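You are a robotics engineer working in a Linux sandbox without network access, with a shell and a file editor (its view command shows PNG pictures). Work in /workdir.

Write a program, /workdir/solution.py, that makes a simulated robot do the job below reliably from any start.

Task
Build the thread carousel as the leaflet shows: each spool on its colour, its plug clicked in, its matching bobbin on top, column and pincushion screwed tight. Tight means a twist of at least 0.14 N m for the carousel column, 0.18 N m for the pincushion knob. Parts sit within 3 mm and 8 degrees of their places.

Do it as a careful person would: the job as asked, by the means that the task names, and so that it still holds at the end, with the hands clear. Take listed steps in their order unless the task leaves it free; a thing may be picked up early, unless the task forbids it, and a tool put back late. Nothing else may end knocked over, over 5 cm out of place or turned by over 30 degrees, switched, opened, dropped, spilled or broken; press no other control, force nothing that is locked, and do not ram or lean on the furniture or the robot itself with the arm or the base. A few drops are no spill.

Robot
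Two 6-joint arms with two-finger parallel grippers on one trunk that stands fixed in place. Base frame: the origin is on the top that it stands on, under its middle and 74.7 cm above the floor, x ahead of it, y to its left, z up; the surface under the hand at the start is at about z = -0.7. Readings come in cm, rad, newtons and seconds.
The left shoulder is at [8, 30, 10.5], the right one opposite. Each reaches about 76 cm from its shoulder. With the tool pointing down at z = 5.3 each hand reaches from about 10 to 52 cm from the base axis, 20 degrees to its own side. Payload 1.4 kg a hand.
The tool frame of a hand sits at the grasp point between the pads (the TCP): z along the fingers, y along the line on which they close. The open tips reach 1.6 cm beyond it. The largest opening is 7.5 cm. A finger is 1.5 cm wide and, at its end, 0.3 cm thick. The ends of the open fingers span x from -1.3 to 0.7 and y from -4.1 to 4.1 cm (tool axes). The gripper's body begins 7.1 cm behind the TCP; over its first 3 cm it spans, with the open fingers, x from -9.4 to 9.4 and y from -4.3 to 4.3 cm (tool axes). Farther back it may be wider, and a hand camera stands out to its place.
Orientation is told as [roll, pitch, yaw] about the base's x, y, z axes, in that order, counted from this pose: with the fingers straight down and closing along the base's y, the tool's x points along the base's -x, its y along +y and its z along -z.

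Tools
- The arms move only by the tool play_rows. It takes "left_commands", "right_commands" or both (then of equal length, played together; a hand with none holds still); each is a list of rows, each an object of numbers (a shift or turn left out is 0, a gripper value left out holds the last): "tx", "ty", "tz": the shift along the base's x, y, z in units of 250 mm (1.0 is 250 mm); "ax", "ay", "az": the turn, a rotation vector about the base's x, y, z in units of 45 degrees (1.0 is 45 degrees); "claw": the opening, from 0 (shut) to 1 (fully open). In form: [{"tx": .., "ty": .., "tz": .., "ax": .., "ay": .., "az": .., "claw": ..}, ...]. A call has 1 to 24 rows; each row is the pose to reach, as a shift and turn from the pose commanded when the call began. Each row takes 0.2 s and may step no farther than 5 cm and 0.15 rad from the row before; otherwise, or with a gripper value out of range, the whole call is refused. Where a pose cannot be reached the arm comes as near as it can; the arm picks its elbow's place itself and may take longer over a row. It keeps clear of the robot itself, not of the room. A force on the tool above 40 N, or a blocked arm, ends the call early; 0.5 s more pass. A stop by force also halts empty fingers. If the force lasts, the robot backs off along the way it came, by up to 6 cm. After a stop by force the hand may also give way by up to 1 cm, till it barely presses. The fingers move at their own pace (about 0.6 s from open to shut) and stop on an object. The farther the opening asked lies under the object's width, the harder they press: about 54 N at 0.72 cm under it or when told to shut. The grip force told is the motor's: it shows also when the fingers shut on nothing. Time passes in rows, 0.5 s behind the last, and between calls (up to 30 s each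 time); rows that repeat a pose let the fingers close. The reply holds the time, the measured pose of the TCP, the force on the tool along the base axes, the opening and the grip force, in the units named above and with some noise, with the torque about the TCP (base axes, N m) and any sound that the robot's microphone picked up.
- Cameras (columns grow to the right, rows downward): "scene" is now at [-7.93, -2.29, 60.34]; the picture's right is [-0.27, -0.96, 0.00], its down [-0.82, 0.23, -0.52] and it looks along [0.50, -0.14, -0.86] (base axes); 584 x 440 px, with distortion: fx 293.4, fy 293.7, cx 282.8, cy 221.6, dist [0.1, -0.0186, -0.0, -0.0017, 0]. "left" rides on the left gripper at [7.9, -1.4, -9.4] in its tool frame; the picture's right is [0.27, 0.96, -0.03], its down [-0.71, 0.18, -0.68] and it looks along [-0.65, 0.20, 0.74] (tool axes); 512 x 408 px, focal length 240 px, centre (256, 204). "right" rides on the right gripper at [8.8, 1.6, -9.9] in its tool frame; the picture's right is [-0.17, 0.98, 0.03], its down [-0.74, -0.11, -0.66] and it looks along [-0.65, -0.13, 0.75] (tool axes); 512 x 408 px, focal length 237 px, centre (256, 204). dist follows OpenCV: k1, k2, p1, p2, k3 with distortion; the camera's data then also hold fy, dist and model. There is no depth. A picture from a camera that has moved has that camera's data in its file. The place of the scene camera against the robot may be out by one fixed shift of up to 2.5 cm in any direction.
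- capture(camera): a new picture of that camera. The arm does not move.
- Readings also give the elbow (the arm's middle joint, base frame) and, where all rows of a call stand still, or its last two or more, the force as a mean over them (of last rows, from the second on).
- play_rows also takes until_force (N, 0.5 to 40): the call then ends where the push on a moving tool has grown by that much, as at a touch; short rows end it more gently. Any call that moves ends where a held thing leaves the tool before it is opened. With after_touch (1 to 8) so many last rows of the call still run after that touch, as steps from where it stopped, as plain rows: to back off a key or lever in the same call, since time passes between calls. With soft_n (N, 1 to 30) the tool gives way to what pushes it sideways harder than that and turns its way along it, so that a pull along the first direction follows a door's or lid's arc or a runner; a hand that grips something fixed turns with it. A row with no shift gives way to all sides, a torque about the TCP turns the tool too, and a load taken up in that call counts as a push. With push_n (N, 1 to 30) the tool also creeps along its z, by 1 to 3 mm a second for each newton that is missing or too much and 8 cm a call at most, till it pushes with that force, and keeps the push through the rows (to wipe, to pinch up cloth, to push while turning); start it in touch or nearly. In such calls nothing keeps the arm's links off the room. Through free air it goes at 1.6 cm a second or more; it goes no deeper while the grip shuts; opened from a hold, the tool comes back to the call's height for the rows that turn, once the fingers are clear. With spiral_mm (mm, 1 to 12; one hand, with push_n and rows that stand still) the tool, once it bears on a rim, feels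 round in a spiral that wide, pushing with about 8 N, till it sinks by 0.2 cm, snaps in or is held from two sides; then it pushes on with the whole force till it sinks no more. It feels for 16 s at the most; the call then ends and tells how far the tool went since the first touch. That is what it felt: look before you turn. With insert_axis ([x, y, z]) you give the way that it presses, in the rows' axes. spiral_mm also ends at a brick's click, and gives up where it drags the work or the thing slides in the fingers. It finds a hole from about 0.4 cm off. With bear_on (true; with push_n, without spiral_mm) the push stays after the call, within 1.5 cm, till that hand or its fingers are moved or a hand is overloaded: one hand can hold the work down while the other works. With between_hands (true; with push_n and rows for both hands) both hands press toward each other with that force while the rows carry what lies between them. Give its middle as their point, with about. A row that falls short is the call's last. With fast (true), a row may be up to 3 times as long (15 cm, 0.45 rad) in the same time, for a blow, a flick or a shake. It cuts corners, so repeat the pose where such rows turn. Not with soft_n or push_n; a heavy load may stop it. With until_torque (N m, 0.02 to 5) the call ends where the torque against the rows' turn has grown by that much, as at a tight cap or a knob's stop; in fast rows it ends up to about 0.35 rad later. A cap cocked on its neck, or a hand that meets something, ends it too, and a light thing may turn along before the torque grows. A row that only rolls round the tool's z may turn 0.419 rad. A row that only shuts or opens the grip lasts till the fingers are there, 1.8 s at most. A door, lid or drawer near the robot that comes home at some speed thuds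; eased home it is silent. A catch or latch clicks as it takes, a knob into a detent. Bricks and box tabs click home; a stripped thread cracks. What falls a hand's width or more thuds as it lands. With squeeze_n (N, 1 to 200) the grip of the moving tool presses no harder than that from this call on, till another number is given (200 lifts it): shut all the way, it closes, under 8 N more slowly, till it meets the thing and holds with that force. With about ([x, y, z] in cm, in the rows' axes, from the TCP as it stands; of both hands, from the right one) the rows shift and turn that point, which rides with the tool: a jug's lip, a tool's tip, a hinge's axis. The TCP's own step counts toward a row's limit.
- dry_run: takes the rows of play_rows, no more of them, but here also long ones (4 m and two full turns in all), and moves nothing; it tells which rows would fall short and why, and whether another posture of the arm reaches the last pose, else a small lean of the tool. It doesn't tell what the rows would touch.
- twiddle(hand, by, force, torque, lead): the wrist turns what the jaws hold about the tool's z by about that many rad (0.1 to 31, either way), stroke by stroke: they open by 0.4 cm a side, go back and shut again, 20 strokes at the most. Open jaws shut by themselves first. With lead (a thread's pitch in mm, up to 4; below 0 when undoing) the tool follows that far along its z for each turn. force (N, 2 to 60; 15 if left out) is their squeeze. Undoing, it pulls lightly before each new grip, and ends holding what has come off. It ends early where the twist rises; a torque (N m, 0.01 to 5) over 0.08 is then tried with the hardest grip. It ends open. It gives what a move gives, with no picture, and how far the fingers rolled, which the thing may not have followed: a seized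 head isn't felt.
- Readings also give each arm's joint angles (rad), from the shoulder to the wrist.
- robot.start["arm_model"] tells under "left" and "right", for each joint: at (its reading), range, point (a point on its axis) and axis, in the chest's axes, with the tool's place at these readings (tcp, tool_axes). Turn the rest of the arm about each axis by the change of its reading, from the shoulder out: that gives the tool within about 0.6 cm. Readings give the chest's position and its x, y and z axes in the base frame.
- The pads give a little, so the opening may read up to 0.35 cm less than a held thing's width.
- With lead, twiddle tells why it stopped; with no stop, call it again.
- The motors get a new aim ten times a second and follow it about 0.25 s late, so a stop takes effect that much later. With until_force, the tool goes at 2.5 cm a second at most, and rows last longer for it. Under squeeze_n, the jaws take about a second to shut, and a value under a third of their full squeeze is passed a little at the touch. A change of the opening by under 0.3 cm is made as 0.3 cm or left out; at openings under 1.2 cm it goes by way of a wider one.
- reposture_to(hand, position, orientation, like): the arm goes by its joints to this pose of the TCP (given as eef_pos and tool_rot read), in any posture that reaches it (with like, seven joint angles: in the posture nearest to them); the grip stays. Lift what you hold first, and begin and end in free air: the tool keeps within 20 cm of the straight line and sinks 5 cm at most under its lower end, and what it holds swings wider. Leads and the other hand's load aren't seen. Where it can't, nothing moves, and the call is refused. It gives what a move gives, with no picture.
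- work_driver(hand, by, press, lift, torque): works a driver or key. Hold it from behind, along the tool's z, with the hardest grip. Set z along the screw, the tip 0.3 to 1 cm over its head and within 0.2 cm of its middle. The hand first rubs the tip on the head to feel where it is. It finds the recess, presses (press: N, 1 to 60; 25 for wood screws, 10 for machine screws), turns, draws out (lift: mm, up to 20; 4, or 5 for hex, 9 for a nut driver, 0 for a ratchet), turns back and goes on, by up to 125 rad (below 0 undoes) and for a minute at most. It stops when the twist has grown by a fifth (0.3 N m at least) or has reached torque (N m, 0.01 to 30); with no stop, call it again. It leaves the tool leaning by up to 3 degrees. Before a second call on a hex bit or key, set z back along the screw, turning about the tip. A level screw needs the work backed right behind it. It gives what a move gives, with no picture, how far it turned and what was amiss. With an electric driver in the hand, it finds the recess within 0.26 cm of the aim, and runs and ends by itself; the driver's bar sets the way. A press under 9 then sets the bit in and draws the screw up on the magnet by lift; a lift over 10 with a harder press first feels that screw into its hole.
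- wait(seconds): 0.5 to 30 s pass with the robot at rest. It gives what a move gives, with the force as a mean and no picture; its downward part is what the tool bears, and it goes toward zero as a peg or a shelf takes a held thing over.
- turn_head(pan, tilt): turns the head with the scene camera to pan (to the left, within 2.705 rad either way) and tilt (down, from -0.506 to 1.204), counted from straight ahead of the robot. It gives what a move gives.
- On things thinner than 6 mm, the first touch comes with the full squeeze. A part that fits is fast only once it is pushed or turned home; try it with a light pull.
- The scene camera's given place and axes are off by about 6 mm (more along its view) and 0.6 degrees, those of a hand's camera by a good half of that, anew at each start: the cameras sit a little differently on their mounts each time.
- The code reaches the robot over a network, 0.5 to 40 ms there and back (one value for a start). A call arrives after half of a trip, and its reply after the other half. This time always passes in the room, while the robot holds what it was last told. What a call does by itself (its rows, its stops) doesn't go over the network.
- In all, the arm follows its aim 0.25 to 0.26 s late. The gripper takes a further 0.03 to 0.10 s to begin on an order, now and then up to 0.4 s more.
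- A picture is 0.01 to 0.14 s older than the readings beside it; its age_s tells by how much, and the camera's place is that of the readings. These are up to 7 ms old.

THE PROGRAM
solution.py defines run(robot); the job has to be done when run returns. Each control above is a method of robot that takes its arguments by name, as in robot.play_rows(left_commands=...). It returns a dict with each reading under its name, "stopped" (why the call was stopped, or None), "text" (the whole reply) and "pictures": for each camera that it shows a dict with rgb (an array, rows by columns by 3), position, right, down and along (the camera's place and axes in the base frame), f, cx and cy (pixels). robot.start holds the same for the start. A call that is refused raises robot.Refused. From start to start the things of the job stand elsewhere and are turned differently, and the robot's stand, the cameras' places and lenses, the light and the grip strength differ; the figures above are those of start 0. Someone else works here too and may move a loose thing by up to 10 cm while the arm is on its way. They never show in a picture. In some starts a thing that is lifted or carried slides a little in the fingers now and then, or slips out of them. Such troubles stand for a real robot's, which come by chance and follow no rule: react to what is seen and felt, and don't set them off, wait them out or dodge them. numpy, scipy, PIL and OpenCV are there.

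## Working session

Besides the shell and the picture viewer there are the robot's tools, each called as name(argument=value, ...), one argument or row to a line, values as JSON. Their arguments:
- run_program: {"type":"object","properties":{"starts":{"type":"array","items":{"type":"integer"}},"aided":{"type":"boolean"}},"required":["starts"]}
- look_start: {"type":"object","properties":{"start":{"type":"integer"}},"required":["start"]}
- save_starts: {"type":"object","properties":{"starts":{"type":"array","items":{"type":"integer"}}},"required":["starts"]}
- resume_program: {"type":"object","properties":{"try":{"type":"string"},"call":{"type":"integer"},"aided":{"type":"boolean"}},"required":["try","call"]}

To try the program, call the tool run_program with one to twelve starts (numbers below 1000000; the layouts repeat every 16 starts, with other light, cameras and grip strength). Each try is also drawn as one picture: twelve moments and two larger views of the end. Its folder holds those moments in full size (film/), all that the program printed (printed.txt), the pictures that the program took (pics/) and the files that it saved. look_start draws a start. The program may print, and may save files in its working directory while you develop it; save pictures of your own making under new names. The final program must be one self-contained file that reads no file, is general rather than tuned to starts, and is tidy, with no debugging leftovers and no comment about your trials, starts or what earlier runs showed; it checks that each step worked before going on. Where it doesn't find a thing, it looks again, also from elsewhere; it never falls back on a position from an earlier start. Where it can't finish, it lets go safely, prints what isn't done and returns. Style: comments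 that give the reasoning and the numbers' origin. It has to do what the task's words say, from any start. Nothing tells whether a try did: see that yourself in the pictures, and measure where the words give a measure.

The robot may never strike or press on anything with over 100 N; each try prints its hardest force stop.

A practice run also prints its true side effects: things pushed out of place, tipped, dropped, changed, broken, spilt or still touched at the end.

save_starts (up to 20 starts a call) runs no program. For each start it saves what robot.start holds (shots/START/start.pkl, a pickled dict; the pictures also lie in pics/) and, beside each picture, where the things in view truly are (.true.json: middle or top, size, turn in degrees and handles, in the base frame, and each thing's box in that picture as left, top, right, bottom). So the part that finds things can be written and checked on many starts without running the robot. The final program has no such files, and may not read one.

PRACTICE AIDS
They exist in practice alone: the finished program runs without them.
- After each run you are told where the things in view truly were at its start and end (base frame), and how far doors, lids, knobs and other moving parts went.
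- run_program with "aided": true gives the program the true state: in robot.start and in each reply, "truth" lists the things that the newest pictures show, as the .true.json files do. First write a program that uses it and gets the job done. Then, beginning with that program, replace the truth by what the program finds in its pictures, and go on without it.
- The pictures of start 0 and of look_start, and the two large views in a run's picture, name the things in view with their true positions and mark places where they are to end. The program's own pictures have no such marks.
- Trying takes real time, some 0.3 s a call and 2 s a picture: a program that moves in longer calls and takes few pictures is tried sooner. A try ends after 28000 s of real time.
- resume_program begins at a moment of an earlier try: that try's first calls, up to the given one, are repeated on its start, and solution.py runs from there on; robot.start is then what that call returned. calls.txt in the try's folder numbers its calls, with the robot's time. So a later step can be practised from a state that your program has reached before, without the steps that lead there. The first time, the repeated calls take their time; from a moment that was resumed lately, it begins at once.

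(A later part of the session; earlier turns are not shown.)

View /workdir/tmp/g0.png

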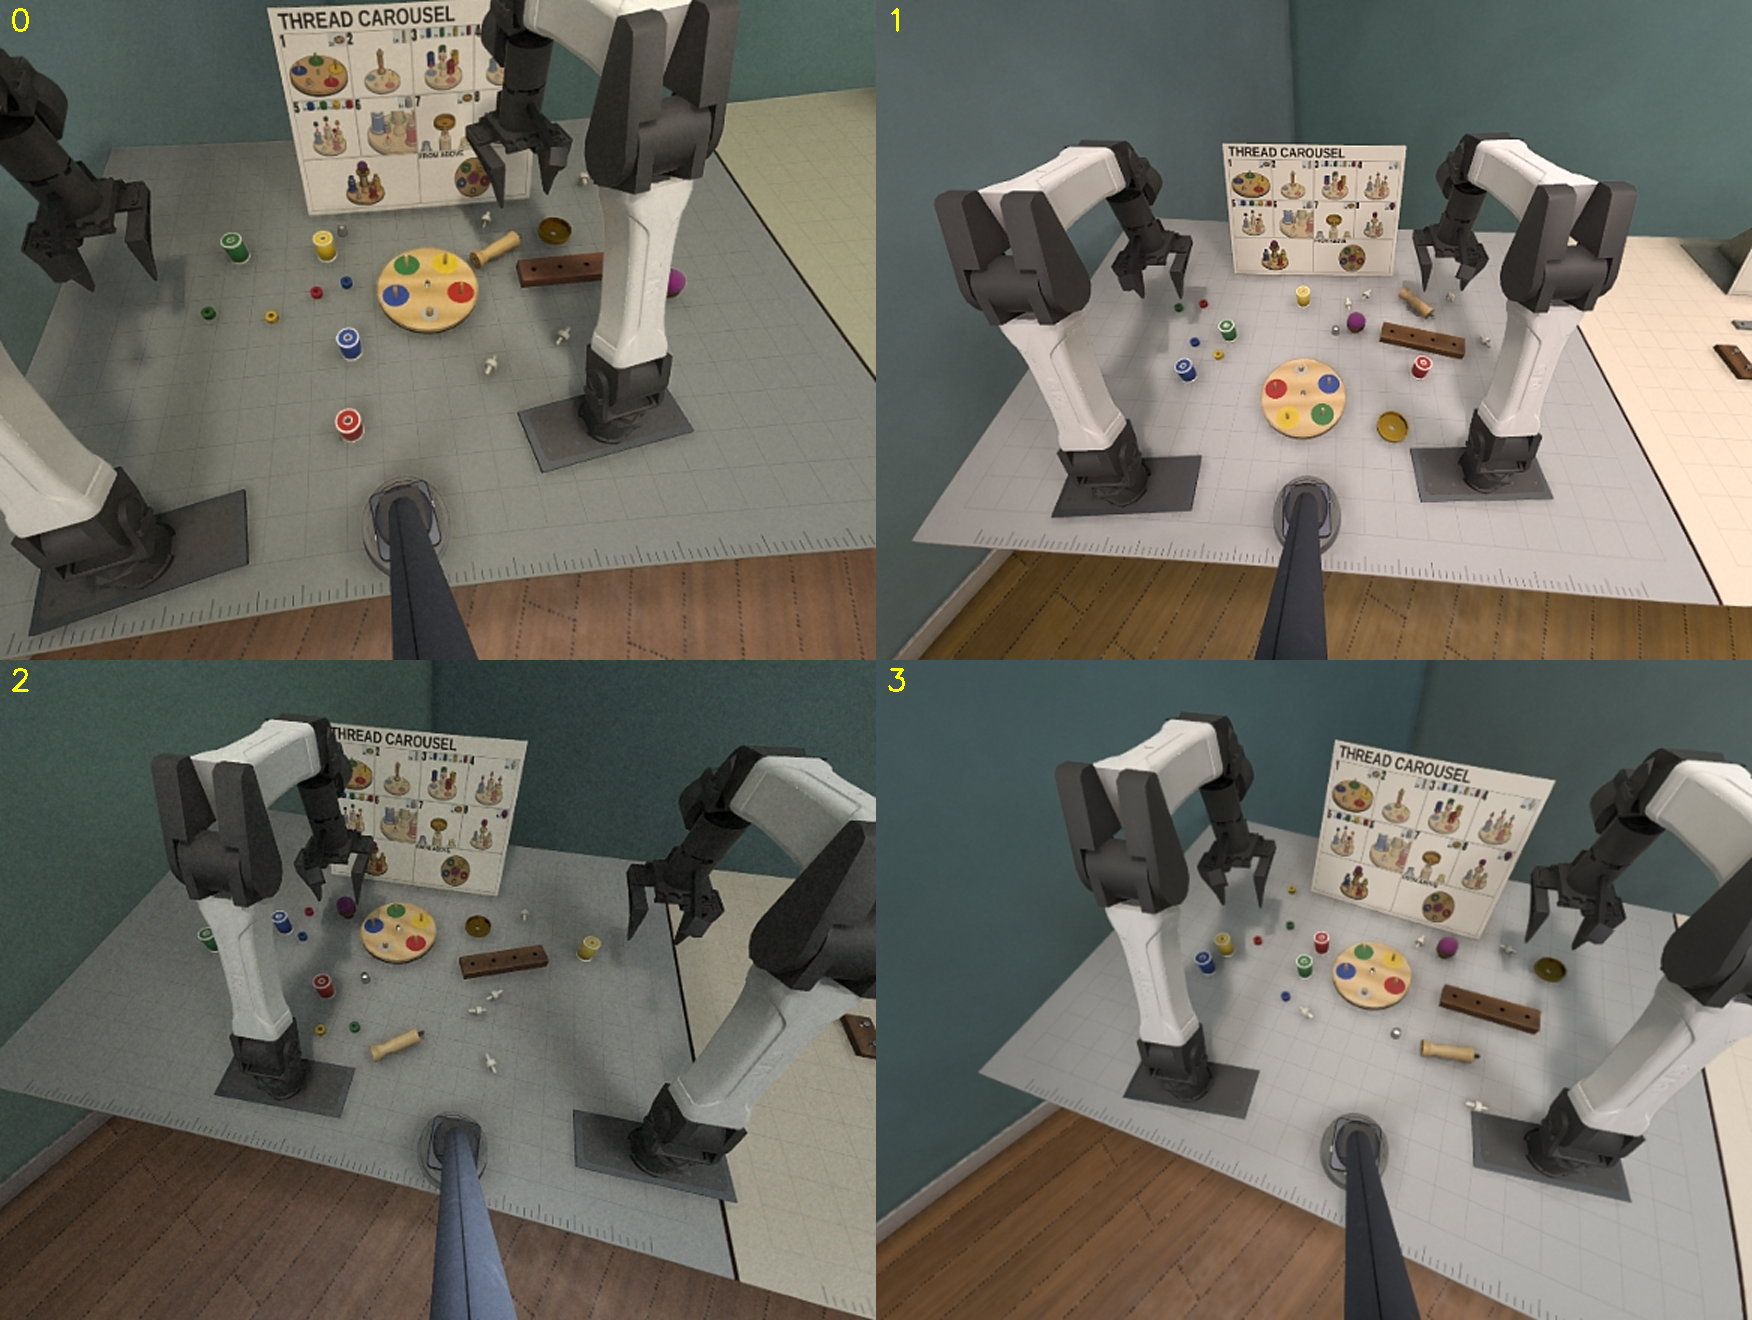

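View /workdir/tmp/g2.png

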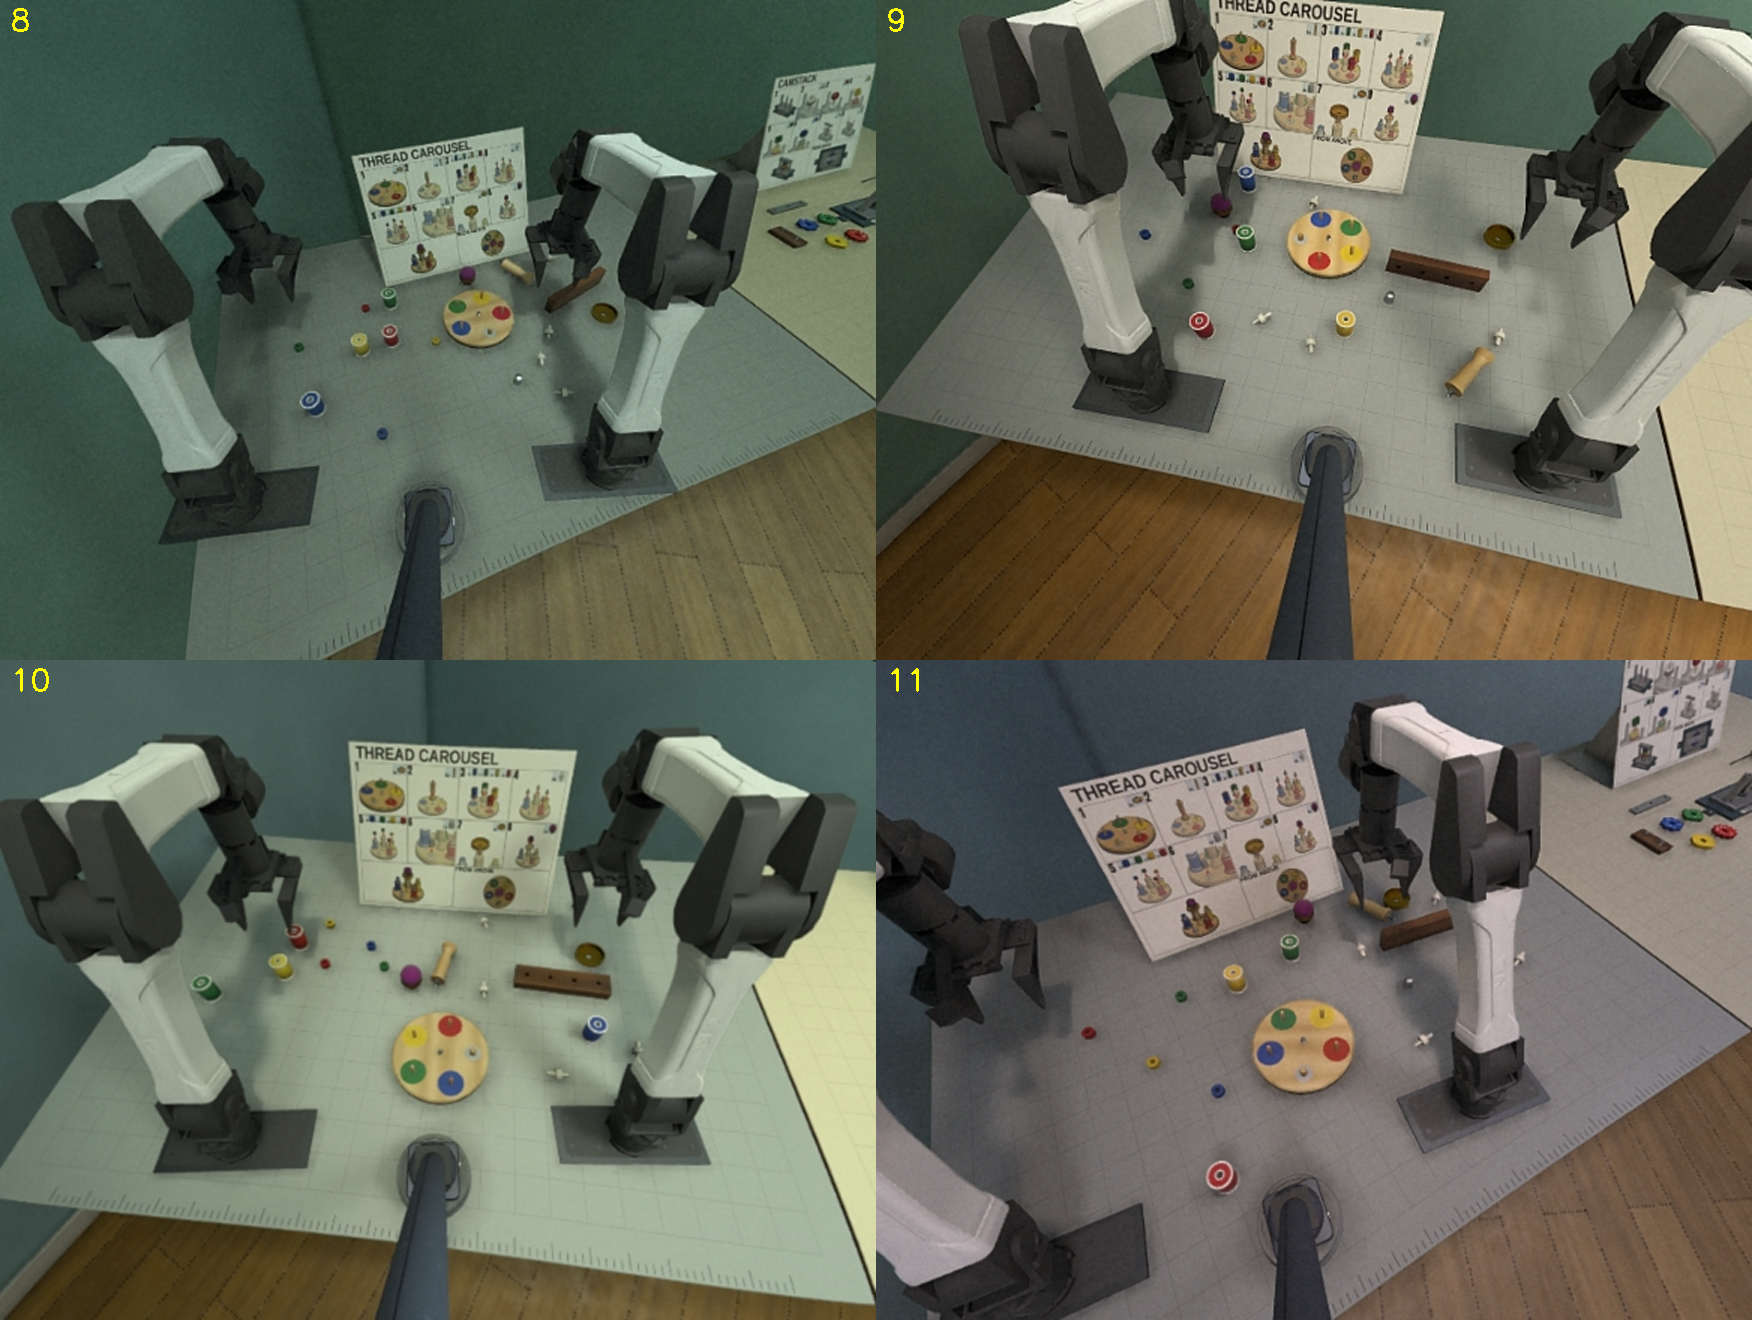

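```bash
mkdir -p /workdir/dev && cd /workdir && cat > dev/base0.py <<'E'
import numpy as np, cv2, time
from scipy.spatial.transform import Rotation as Rot
DOWN = np.diag([-1.0, 1.0, -1.0])
def rv(v): return Rot.from_rotvec(v).as_matrix()
def logr(R): return Rot.from_matrix(R).as_rotvec()
def rpy(a): return Rot.from_euler('xyz', a).as_matrix() @ DOWN
def unit(v):
    v=np.asarray(v,float); return v/np.linalg.norm(v)
class Arm:
    def __init__(s, robot, side):
        s.robot, s.side = robot, side
        s.r = robot.start
        s.cp, s.cR = s.p.copy(), s.R.copy()
    @property
    def p(s): return np.array(s.r[s.side+'_eef_pos'], float)
    @property
    def R(s): return rpy(s.r[s.side+'_tool_rot'])
    def move(s, p=None, R=None, claw=None, step=4.0, ast=0.14, hold=0, **kw):
        p = s.cp if p is None else np.array(p, float); R = s.cR if R is None else R
        while True:
            d = p - s.cp; w = logr(R @ s.cR.T)
            n = int(max(1, np.ceil(np.linalg.norm(d)/step), np.ceil(np.linalg.norm(w)/ast)))
            m = min(n, 24-hold)
            rows = []
            for i in list(range(1, m+1))+[m]*hold:
                t = d*i/n/25; a = w*i/n/(np.pi/4)
                row = dict(tx=t[0], ty=t[1], tz=t[2], ax=a[0], ay=a[1], az=a[2])
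                if claw is not None: row['claw'] = claw
                rows.append({k: float(v) for k, v in row.items()})
            s.r = s.robot.play_rows(**{s.side+'_commands': rows}, **kw)
            s.cp = s.cp + d*m/n; s.cR = rv(w*m/n) @ s.cR
            if m == n or s.r['stopped']: return s.r
E
cat dev/base0.py - > solution.py <<'E'
def run(robot):
    import os,sys
    print(os.getcwd(), [a for a in dir(robot) if not a.startswith('_')])
    print(robot.start.keys()); print(robot.start.get('truth'))
    L=Arm(robot,'left'); R=Arm(robot,'right')
    t=time.time()
    r=L.move([30,25,25],rpy([0,-0.9,0]))
    print(r['text'], r.keys(), r['pictures'].keys(), time.time()-t)
    for p,a in (([40,18,28],[0,-0.7,-0.3]),([42,12,30],[0,-0.8,-0.3]),([44,5,30],[0,-0.8,-0.3]),([44,-3,30],[0,-0.8,-0.4]),([44,-3,18],[0,-0.8,-0.4]),([44,4,18],[0,-0.8,-0.4]),([44,12,18],[0,-0.8,-0.3])):
        r=L.move(p,rpy(a)); t=time.time()
        c=robot.capture(camera='left')
        print(p,a,r['left_eef_pos'],r['left_tool_rot'],r['stopped'],time.time()-t)
    print(c['text'],c.keys(),c['truth'])
    print(robot.dry_run(left_commands=[dict(tx=3.)]))
E
```

```text
(no output)
```

run_program(
  starts=[10],
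  aided=true,
)

```text
start 10: the program ran to its end; ended at 9 s after 16 calls; force stops 0; side effects: none; picture: runs/003_start10/film.png
truly, at the start (base frame, cm): carousel base middle [18.8, -1.0, 1.8], turned 0.0 degrees; red silk spool middle [45.0, 28.1, 1.9], turned 163.0 degrees; red silk bobbin middle [39.6, 22.2, 0.2], turned -151.0 degrees; yellow silk spool middle [37.4, 29.6, 1.9], turned -110.0 degrees; yellow silk bobbin middle [50.5, 22.7, 0.2], turned 177.0 degrees; green silk spool middle [32.5, 42.1, 1.9], turned -120.0 degrees; green silk bobbin middle [38.8, 10.2, 0.2], turned 156.0 degrees; blue silk spool middle [22.9, -28.1, 1.9], turned 105.0 degrees; blue silk bobbin middle [44.2, 13.3, 0.2], turned 154.0 degrees; quilting thimble middle [55.7, -32.1, 0.7], turned 64.0 degrees; brass dish middle [40.9, -31.8, 0.3], turned -36.0 degrees; bobbin plug middle [50.5, -11.0, 0.5], turned -45.0 degrees; bobbin plug middle [32.7, -9.6, 0.5], turned 122.0 degrees; bobbin plug middle [15.4, -20.8, 0.5], turned -151.0 degrees; bobbin plug middle [19.5, -35.2, 0.5], turned -139.0 degrees; carousel column middle [38.0, -1.6, 1.2], turned 163.0 degrees
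truly, at the end (base frame, cm): carousel base middle [18.8, -1.0, 1.8], turned 0.0 degrees; red silk spool middle [45.0, 28.1, 1.9], turned 163.0 degrees; red silk bobbin middle [39.6, 22.2, 0.2], turned -151.0 degrees; yellow silk spool middle [37.4, 29.6, 1.9], turned -110.0 degrees; yellow silk bobbin middle [50.5, 22.7, 0.2], turned 177.0 degrees; green silk spool middle [32.5, 42.1, 1.9], turned -120.0 degrees; green silk bobbin middle [38.8, 10.2, 0.2], turned 156.0 degrees; blue silk spool middle [22.9, -28.1, 1.9], turned 105.0 degrees; blue silk bobbin middle [44.2, 13.3, 0.2], turned 154.0 degrees; quilting thimble middle [55.7, -32.1, 0.7], turned 64.0 degrees; brass dish middle [40.9, -31.8, 0.3], turned -36.0 degrees; bobbin plug middle [50.5, -11.0, 0.5], turned -45.0 degrees; bobbin plug middle [32.7, -9.6, 0.5], turned 122.0 degrees; bobbin plug middle [15.4, -20.8, 0.5], turned -151.0 degrees; bobbin plug middle [19.5, -35.2, 0.5], turned -139.0 degrees; carousel column middle [38.0, -1.6, 1.2], turned 163.0 degrees
ow 1: the arm can't take that pose from this posture; short by 55.0 cm and 0.0 rad; no clear posture reaches the last pose from here)", 'left hand would fall short': "row 1 (row 1: the arm can't take that pose from this posture; short by 55.0 cm and 0.0 rad; no clear posture reaches the last pose from here)", 'truth': [{'name': 'carousel base', 'centre': [18.8, -1.0, 1.8], 'size': [16.8, 16.8, 4.4], 'yaw': 0.0, 'tilt': 0, 'foot_top_z': [-0.4, 4.0]}, {'name': 'red silk spool', 'centre': [45.0, 28.1, 1.9], 'size': [3.3, 3.3, 4.5], 'yaw': 163.0, 'tilt': 0, 'foot_top_z': [-0.4, 4.1]}, {'name': 'red silk bobbin', 'centre': [39.6, 22.2, 0.2], 'size': [2.1, 2.1, 1.2], 'yaw': -151.0, 'tilt': 0, 'foot_top_z': [-0.4, 0.8]}, {'name': 'yellow silk spool',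 'centre': [37.4, 29.6, 1.9], 'size': [3.3, 3.3, 4.5], 'yaw': -110.0, 'tilt': 0, 'foot_top_z': [-0.4, 4.1]}, {'name': 'yellow silk bobbin', 'centre': [50.5, 22.7, 0.2], 'size': [2.1, 2.1, 1.2], 'yaw': 177.0, 'tilt': 0, 'foot_top_z': [-0.4, 0.8]}, {'name': 'green silk spool', 'centre': [32.5, 42.1, 1.9], 'size': [3.3, 3.3, 4.5], 'yaw': -120.0, 'tilt': 0, 'foot_top_z': [-0.4, 4.1]}, {'name': 'green silk bobbin', 'centre': [38.8, 10.2, 0.2], 'size': [2.1, 2.1, 1.2], 'yaw': 156.0, 'tilt': 0, 'foot_top_z': [-0.4, 0.8]}, {'name': 'blue silk spool', 'centre': [22.9, -28.1, 1.9], 'size': [3.3, 3.3, 4.5], 'yaw': 105.0, 'tilt': 0, 'foot_top_z': [-0.4, 4.1]}, {'name': 'blue silk bobbin', 'centre': [44.2, 13.3, 0.2], 'size': [2.1, 2.1, 1.2], 'yaw': 154.0, 'tilt': 0, 'foot_top_z': [-0.4, 0.8]}, {'name': 'quilting thimble', 'centre': [55.7, -32.1, 0.7], 'size': [2.0, 2.0, 2.2], 'yaw': 64.0, 'tilt': 0, 'foot_top_z': [-0.4, 1.8]}, {'name': 'brass dish', 'centre': [40.9, -31.8, 0.3], 'size': [5.8, 5.8, 1.4], 'yaw': -36.0, 'tilt': 0, 'foot_top_z': [-0.4, 1.0]}, {'name': 'bobbin plug', 'centre': [50.5, -11.0, 0.5], 'size': [1.8, 1.8, 3.7], 'yaw': -45.0, 'tilt': 96, 'foot_top_z': [-0.8, 1.7]}, {'name': 'bobbin plug', 'centre': [32.7, -9.6, 0.5], 'size': [1.8, 1.8, 3.7], 'yaw': 122.0, 'tilt': 96, 'foot_top_z': [-0.8, 1.7]}, {'name': 'bobbin plug', 'centre': [15.4, -20.8, 0.5], 'size': [1.8, 1.8, 3.7], 'yaw': -151.0, 'tilt': 96, 'foot_top_z': [-0.8, 1.7]}, {'name': 'bobbin plug', 'centre': [19.5, -35.2, 0.5], 'size': [1.8, 1.8, 3.7], 'yaw': -139.0, 'tilt': 96, 'foot_top_z': [-0.8, 1.7]}, {'name': 'carousel column', 'centre': [38.0, -1.6, 1.2], 'size': [3.2, 3.2, 10.3], 'yaw': 163.0, 'tilt': 91, 'foot_top_z': [-0.5, 2.8]}], 'pictures': {}}
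```

```bash
cd /workdir/runs/003_start10 && ls . pics film | head -80; cut -c1-700 printed.txt | head -70; cat calls.txt | cut -c1-200
```

```text
.:
calls.txt
film
film.png
pics
printed.txt
solution.py

film:
00_0s.png
01_0s.png
02_0s.png
03_5s.png
04_5s.png
05_5s.png
06_5s.png
07_5s.png
08_5s.png
09_9s.png
10_9s.png
11_9s.png

pics:
000_left.json
000_left.png
000_right.json
000_right.png
000_scene.json
000_scene.png
003_left.json
003_left.png
005_left.json
005_left.png
008_left.json
008_left.png
010_left.json
010_left.png
012_left.json
012_left.png
014_left.json
014_left.png
016_left.json
016_left.png
/workdir/runs/003_start10 ['Refused', 'start']
dict_keys(['stopped', 'text', 'clock', 'left_eef_pos', 'left_tool_rot', 'left_ft_force', 'left_moment', 'left_finger_gap', 'left_gripper_force', 'left_joint angles', 'left_elbow', 'right_eef_pos', 'right_tool_rot', 'right_ft_force', 'right_moment', 'right_finger_gap', 'right_gripper_force', 'right_joint angles', 'right_elbow', 'chest position', 'chest axes', 'head pan, tilt', 'truth', 'pictures', 'arm_model'])
[{'name': 'carousel base', 'centre': [18.8, -1.0, 1.8], 'size': [16.8, 16.8, 4.4], 'yaw': 0.0, 'tilt': 0, 'foot_top_z': [-0.4, 4.0]}, {'name': 'red silk spool', 'centre': [45.0, 28.1, 1.9], 'size': [3.3, 3.3, 4.5], 'yaw': 163.0, 'tilt': 0, 'foot_top_z': [-0.4, 4.1]}, {'name': 'red silk bobbin', 'centre': [39.6, 22.2, 0.2], 'size': [2.1, 2.1, 1.2], 'yaw': -151.0, 'tilt': 0, 'foot_top_z': [-0.4, 0.8]}, {'name': 'yellow silk spool', 'centre': [37.4, 29.6, 1.9], 'size': [3.3, 3.3, 4.5], 'yaw': -110.0, 'tilt': 0, 'foot_top_z': [-0.4, 4.1]}, {'name': 'yellow silk bobbin', 'centre': [50.5, 22.7, 0.2], 'size': [2.1, 2.1, 1.2], 'yaw': 177.0, 'tilt': 0, 'foot_top_z': [-0.4, 0.8]}, {'name': 'green silk
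clock: 1.9
left_eef_pos: [29.9, 25.07, 25.02]
left_tool_rot: [-0.007, -0.893, -0.004]
left_ft_force: [2.5, 2.0, 4.3]
left_moment: [0.04, 0.15, -0.12]
left_finger_gap: 7.49
left_gripper_force: 0.0
left_joint angles: [0.337, -0.625, 0.0, 1.951, 0.948, 1.822, 0.213]
left_elbow: [-6.71, 34.42, 31.89]
right_eef_pos: [39.61, -29.43, 12.22]
right_tool_rot: [0.012, 0.031, -0.002]
right_ft_force: [-0.5, 0.1, -0.1]
right_moment: [0.03, -0.01, -0.01]
right_finger_gap: 7.49
right_gripper_force: 0.0
right_joint angles: [0.009, 0.456, 0.0, 1.279, 1.438, 1.557, 0.01]
right_elbow: [19.61, -29.9, 34.2]
left joints allow a turn about the tool's z of: [2.443, -1.92]
chest position: [0.0, -0.01, 10.5]
chest axes: [[1.0, 0.0, 0.0], [0.0, 1.0, 0.0], [0.0, 0.0, 1.0]]
head pan, tilt: [0.0, 1.004] dict_keys(['stopped', 'text', 'clock', 'left_eef_pos', 'left_tool_rot', 'left_ft_force', 'left_moment', 'left_finger_gap', 'left_gripper_force', 'left_joint angles', 'left_elbow', 'right_eef_pos', 'right_tool_rot', 'right_ft_force', 'right_moment', 'right_finger_gap', 'right_gripper_force', 'right_joint angles', 'right_elbow', "left joints allow a turn about the tool's z of", 'chest position', 'chest axes', 'head pan, tilt', 'truth', 'pictures']) dict_keys([]) 0.8845365047454834
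[40, 18, 28] [0, -0.7, -0.3] [39.94, 18.19, 28.05] [0.0, -0.714, -0.286] None 0.5120768547058105
[42, 12, 30] [0, -0.8, -0.3] [41.72, 12.27, 29.92] [0.002, -0.791, -0.307] None 0.5482985973358154
[44, 5, 30] [0, -0.8, -0.3] [44.08, 5.22, 30.22] [-0.009, -0.813, -0.298] None 0.9616279602050781
[44, -3, 30] [0, -0.8, -0.4] [44.01, -0.8, 30.23] [-0.014, -0.815, -0.372] None 0.5652704238891602
[44, -3, 18] [0, -0.8, -0.4] [44.0, -1.0, 17.33] [0.005, -0.784, -0.384] None 0.5179648399353027
[44, 4, 18] [0, -0.8, -0.4] [44.05, 6.02, 17.56] [0.005, -0.787, -0.372] None 0.5125713348388672
[44, 12, 18] [0, -0.8, -0.3] [44.0, 14.03, 17.66] [0.009, -0.786, -0.276] None 0.45488572120666504
taken dict_keys(['stopped', 'text', 'taken', 'truth', 'pictures']) [{'name': 'carousel base', 'centre': [18.8, -1.0, 1.8], 'size': [16.8, 16.8, 4.4], 'yaw': 0.0, 'tilt': 0, 'foot_top_z': [-0.4, 4.0]}, {'name': 'red silk spool', 'centre': [45.0, 28.1, 1.9], 'size': [3.3, 3.3, 4.5], 'yaw': 163.0, 'tilt': 0, 'foot_top_z': [-0.4, 4.1]}, {'name': 'red silk bobbin', 'centre': [39.6, 22.2, 0.2], 'size': [2.1, 2.1, 1.2], 'yaw': -151.0, 'tilt': 0, 'foot_top_z': [-0.4, 0.8]}, {'name': 'yellow silk spool', 'centre': [37.4, 29.6, 1.9], 'size': [3.3, 3.3, 4.5], 'yaw': -110.0, 'tilt': 0, 'foot_top_z': [-0.4, 4.1]}, {'name': 'yellow silk bobbin', 'centre': [50.5, 22.7, 0.2], 'size': [2.1, 2.1, 1.2], 'yaw':
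{'stopped': None, 'text': "left hand would fall short: row 1 (row 1: the arm can't take that pose from this posture; short by 55.0 cm and 0.0 rad; no clear posture reaches the last pose from here)", 'left hand would fall short': "row 1 (row 1: the arm can't take that pose from this posture; short by 55.0 cm and 0.0 rad; no clear posture reaches the last pose from here)", 'truth': [{'name': 'carousel base', 'centre': [18.8, -1.0, 1.8], 'size': [16.8, 16.8, 4.4], 'yaw': 0.0, 'tilt': 0, 'foot_top_z': [-0.4, 4.0]}, {'name': 'red silk spool', 'centre': [45.0, 28.1, 1.9], 'size': [3.3, 3.3, 4.5], 'yaw': 163.0, 'tilt': 0, 'foot_top_z': [-0.4, 4.1]}, {'name': 'red silk bobbin', 'centre': [39.6, 22.2
1 1.9 s play_rows
2 3.3 s play_rows
3 3.3 s capture
4 4.2 s play_rows
5 4.2 s capture
6 5.1 s play_rows
7 5.1 s capture
8 6.1 s play_rows
9 6.1 s capture
10 7.3 s play_rows
11 7.3 s capture
12 8.2 s play_rows
13 8.2 s capture
14 9.2 s play_rows
15 9.2 s capture
16 9.2 s dry_run
```

```bash
cd /workdir && cat > dev/mont.py <<'E'
#!/usr/bin/env python3
import sys,cv2,numpy as np,argparse
ap=argparse.ArgumentParser(); ap.add_argument('f',nargs='+'); ap.add_argument('-s',type=float,default=1); ap.add_argument('-c',type=int,default=3)
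ap.add_argument('-r',action='store_true'); ap.add_argument('-o',default='/workdir/tmp/m.png'); ap.add_argument('--crop',type=int,nargs=4); ap.add_argument('-g',type=float,default=1)
a=ap.parse_args(); ims=[]
for f in a.f:
    im=cv2.imread(f)
    if a.crop: im=im[a.crop[1]:a.crop[3],a.crop[0]:a.crop[2]]
    if a.r: im=im[::-1,::-1]
    if a.g!=1: im=(255*(im/255.)**a.g).astype(np.uint8)
    im=cv2.resize(im,None,fx=a.s,fy=a.s,interpolation=cv2.INTER_CUBIC if a.s>=1 else cv2.INTER_AREA)
    cv2.putText(im,f.split('/')[-1][:-4],(3,14),0,.45,(0,255,255),1); ims.append(im)
h=max(i.shape[0] for i in ims); w=max(i.shape[1] for i in ims); c=min(a.c,len(ims)); n=-(-len(ims)//c)
o=np.zeros((n*h,c*w,3),np.uint8)
for k,i in enumerate(ims): o[k//c*h:k//c*h+i.shape[0],k%c*w:k%c*w+i.shape[1]]=i
cv2.imwrite(a.o,o)
E
chmod +x dev/mont.py; dev/mont.py runs/003_start10/pics/0{03,08,10,12}_left.png -r -s 1.7 -c 2
```

```text
(no output)
```

View /workdir/tmp/m.png

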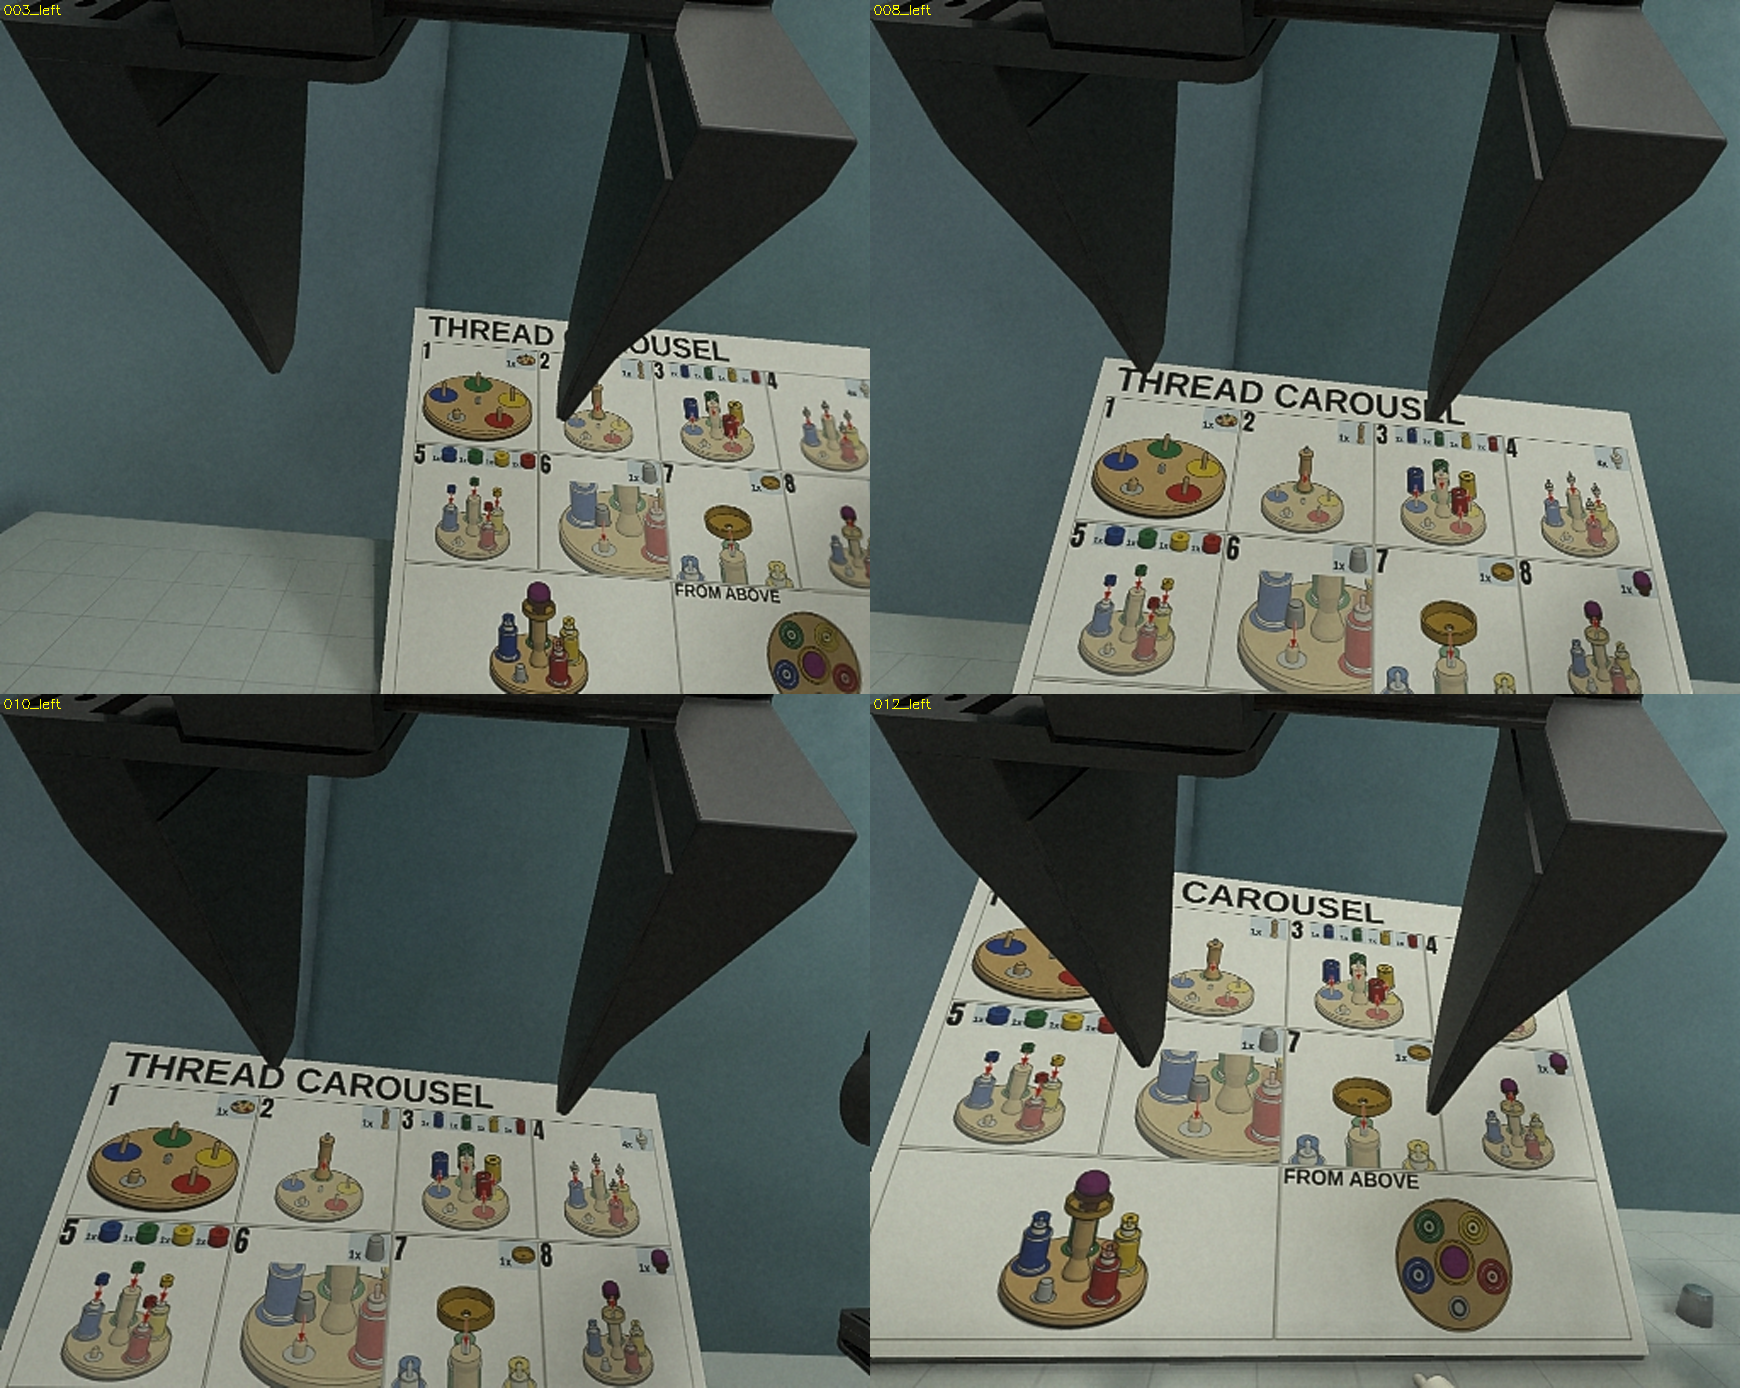

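```bash
cd /workdir && cat > dev/kin0.py <<'E'
import numpy as np, cv2, time, pickle, json
from scipy.spatial.transform import Rotation as Rot
DOWN = np.diag([-1.0, 1.0, -1.0])
EX, EY, EZ = np.eye(3)
def rv(v): return Rot.from_rotvec(v).as_matrix()
def logr(R): return Rot.from_matrix(R).as_rotvec()
def rpy(a): return Rot.from_euler('xyz', a).as_matrix() @ DOWN
def unit(v):
    v=np.asarray(v,float); return v/np.linalg.norm(v)
def wrap(a): return (a+np.pi)%(2*np.pi)-np.pi
class Kin:
    def __init__(s, m, chest):
        use=[0,1,3,4,5,6]
        s.q0=np.array(m['at'])[use]; s.lim=np.array(m['range'])[use]
        s.pt=np.array(m['point'])[use]+chest; s.ax=np.array([unit(m['axis'][i]) for i in use])
        s.tcp=np.array(m['tcp'])+chest; s.R0=Rot.from_matrix(np.array(m['tool_axes']).T).as_matrix()
        s.foot=s.pt[0,:2]
        z=s.R0[:,2]; s.hand=(s.tcp-s.pt[4])@z
        W=s.tcp-s.hand*z; er=unit(np.r_[W[:2]-s.foot,0]); n=np.cross(EZ,er)
        pl=lambda p: complex((p[:2]-s.foot)@er[:2],p[2])
        s.sh=pl(s.pt[1]); s.L1=abs(pl(s.pt[2])-s.sh); s.L2=abs(pl(s.pt[3])-pl(s.pt[2])); s.L3=abs(pl(W)-pl(s.pt[3]))
        s.sign=np.sign([s.ax[0]@EZ,s.ax[1]@n,s.ax[2]@n,s.ax[3]@n,s.ax[4]@er,s.ax[5]@z])
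        s.g0=s.geo(s.tcp,s.R0)[0]
    def fk(s,q,full=False):
        R=np.eye(3); t=np.zeros(3); P=[];A=[]
        for i in range(6):
            P.append(R@s.pt[i]+t); A.append(R@s.ax[i])
            Q=rv(s.ax[i]*(q[i]-s.q0[i])); t=t+R@(s.pt[i]-Q@s.pt[i]); R=R@Q
        if full: return R@s.tcp+t,R@s.R0,np.array(P),np.array(A)
        return R@s.tcp+t,R@s.R0
    def geo(s,p,R):
        z=R[:,2]; W=p-s.hand*z; d=W[:2]-s.foot; a=np.arctan2(d[1],d[0])
        er=np.array([np.cos(a),np.sin(a),0]); n=np.array([-er[1],er[0],0])
        pitch=np.arctan2(-z@er,-z[2]); side=np.arcsin(np.clip(z@n,-1,1))
        e=er*np.cos(pitch)-EZ*np.sin(pitch)
        roll=np.arctan2(R[:,1]@e,-R[:,0]@e)
        w=complex(np.hypot(*d),W[2])+s.L3*complex(np.sin(pitch),np.cos(pitch))-s.sh
        c=(abs(w)**2-s.L1**2-s.L2**2)/(2*s.L1*s.L2)
        bend=np.arccos(np.clip(c,-1,1))
        up=-np.angle(w)-np.arctan2(s.L2*np.sin(bend),s.L1+s.L2*np.cos(bend))
        return np.array([a,up,bend,pitch-up-bend,side,roll]),c
    def ik(s,p,R):
        g,c=s.geo(np.asarray(p,float),R); q=s.q0+s.sign*(g-s.g0)
        m=min((q-s.lim[:,0]).min(),(s.lim[:,1]-q).min(),(1-c)*5)
        return q,m
E
python3 - <<'E'
exec(open('/workdir/dev/kin0.py').read())
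d=pickle.load(open('/workdir/shots/0/start.pkl','rb'))
np.set_printoptions(precision=3,suppress=True)
for side in ('left','right'):
    k=Kin(d['arm_model'][side],np.array(d['chest position']))
    print(k.hand,k.sh,k.L1,k.L2,k.L3,k.sign,k.g0,k.q0)
    rng=np.random.default_rng(0)
    for i in range(4):
        q=k.q0+rng.uniform(-.7,.7,6); p,R=k.fk(q); print(k.ik(p,R)[0]-q)
print('r: max z for tilt out 0,10,20,30 / max inward tilt at z=1')
for r in range(8,70,3):
    o=[]
    for t in (0,10,20,30,45):
        zs=[z for z in np.arange(-1,40,.5) if k.ik([6+r,-30,z],rpy([0,-np.radians(t),0]))[1]>0.0]
        o.append((float(min(zs)),float(max(zs))) if zs else None)
    ts=[t for t in range(-80,90) if k.ik([6+r,-30,1],rpy([0,np.radians(t),0]))[1]>0]
    print(r,o,min(ts),max(ts))
E
```

```text
16.633144583998117 (2.00009851777216+10.51j) 26.405209267409937 25.22617329192925 8.60830313481411 [-1.  1.  1.  1.  1. -1.] [-0.011 -1.312  1.306  0.016 -0.011 -0.014] [0.01  0.436 1.355 1.36  1.56  0.012]
[ 0.079  0.011  0.21  -0.223  0.08  -0.007]
[-0.07   0.132 -0.29   0.139  0.058 -0.044]
[ 0.011  0.011  0.017 -0.023  0.008  0.008]
[ 0.025 -0.06   0.304 -0.242  0.026  0.006]
16.63222094400931 (2.000099959263273+10.51j) 26.400306248454047 25.224855333540134 8.607723721758052 [ 1.  1.  1.  1. -1.  1.] [ 0.01  -1.295  1.244  0.072  0.012  0.015] [0.009 0.455 1.291 1.417 1.558 0.013]
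[ 0.081 -0.006  0.24  -0.236  0.082 -0.006]
[-0.069  0.142 -0.305  0.145  0.057 -0.042]
[ 0.011  0.01   0.018 -0.023  0.009  0.009]
[ 0.026 -0.078  0.336 -0.256  0.026  0.007]
r: max z for tilt out 0,10,20,30 / max inward tilt at z=1
8 [(-1.0, 8.5), (-1.0, 9.0), (-1.0, 10.0), None, None] -28 68
11 [(-1.0, 11.0), (-1.0, 13.0), (-1.0, 15.0), (-1.0, 18.5), None] -35 59
14 [(-1.0, 13.0), (-1.0, 15.5), (-1.0, 18.5), (-1.0, 22.5), (4.0, 30.5)] -41 53
17 [(-1.0, 14.5), (-1.0, 17.5), (-1.0, 21.0), (-1.0, 25.5), (-1.0, 33.5)] -47 48
20 [(-1.0, 15.5), (-1.0, 19.0), (-1.0, 23.0), (-1.0, 27.5), (-1.0, 35.5)] -54 43
23 [(-1.0, 16.0), (-1.0, 20.0), (-1.0, 24.0), (-1.0, 29.0), (-1.0, 37.5)] -58 38
26 [(-1.0, 16.0), (-1.0, 20.5), (-1.0, 25.0), (-1.0, 30.0), (-1.0, 38.5)] -60 34
29 [(-1.0, 16.0), (-1.0, 21.0), (-1.0, 25.5), (-1.0, 31.0), (-1.0, 39.0)] -66 30
32 [(-1.0, 15.5), (-1.0, 20.5), (-1.0, 26.0), (-1.0, 31.5), (-1.0, 39.5)] -68 27
35 [(-1.0, 15.0), (-1.0, 20.5), (-1.0, 26.0), (-1.0, 31.5), (-1.0, 39.5)] -70 23
38 [(-1.0, 13.5), (-1.0, 19.5), (-1.0, 25.5), (-1.0, 31.0), (-1.0, 39.5)] -72 19
41 [(-1.0, 12.0), (-1.0, 18.5), (-1.0, 24.5), (-1.0, 30.5), (-1.0, 39.0)] -75 15
44 [(-1.0, 10.0), (-1.0, 17.0), (-1.0, 23.0), (-1.0, 29.0), (-1.0, 37.5)] -77 10
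47 [(-1.0, 7.0), (-1.0, 14.5), (-1.0, 21.5), (-1.0, 27.5), (-1.0, 36.5)] -80 6
50 [(-1.0, 2.5), (-1.0, 11.5), (-1.0, 19.0), (-1.0, 25.5), (-1.0, 34.5)] -80 1
53 [None, (-1.0, 7.5), (-1.0, 16.0), (-1.0, 23.0), (-1.0, 32.0)] -80 -5
56 [None, (-1.0, -0.5), (-1.0, 11.0), (-1.0, 19.5), (-1.0, 29.5)] -80 -11
59 [None, None, (-1.0, 4.5), (-1.0, 15.0), (-1.0, 26.0)] -80 -18
62 [None, None, None, (-1.0, 9.0), (-1.0, 22.0)] -80 -24
65 [None, None, None, (-1.0, -0.5), (-1.0, 17.5)] -80 -31
68 [None, None, None, None, (-1.0, 11.0)] -80 -38
```

save_starts(
  starts=[16,32,48,17,33,27,43,1003,2004,999999],
)

```text
shots/16: start.pkl, pics/000_scene.true.json, pics/000_right.true.json, pics/000_left.true.json
shots/32: start.pkl, pics/000_scene.true.json, pics/000_right.true.json, pics/000_left.true.json
shots/48: start.pkl, pics/000_scene.true.json, pics/000_right.true.json, pics/000_left.true.json
shots/17: start.pkl, pics/000_scene.true.json, pics/000_right.true.json, pics/000_left.true.json
shots/33: start.pkl, pics/000_scene.true.json, pics/000_right.true.json, pics/000_left.true.json
shots/27: start.pkl, pics/000_scene.true.json, pics/000_right.true.json, pics/000_left.true.json
shots/43: start.pkl, pics/000_scene.true.json, pics/000_right.true.json, pics/000_left.true.json
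shots/1003: start.pkl, pics/000_scene.true.json, pics/000_right.true.json, pics/000_left.true.json
shots/2004: start.pkl, pics/000_scene.true.json, pics/000_right.true.json, pics/000_left.true.json
shots/999999: start.pkl, pics/000_scene.true.json, pics/000_right.true.json, pics/000_left.true.json
```

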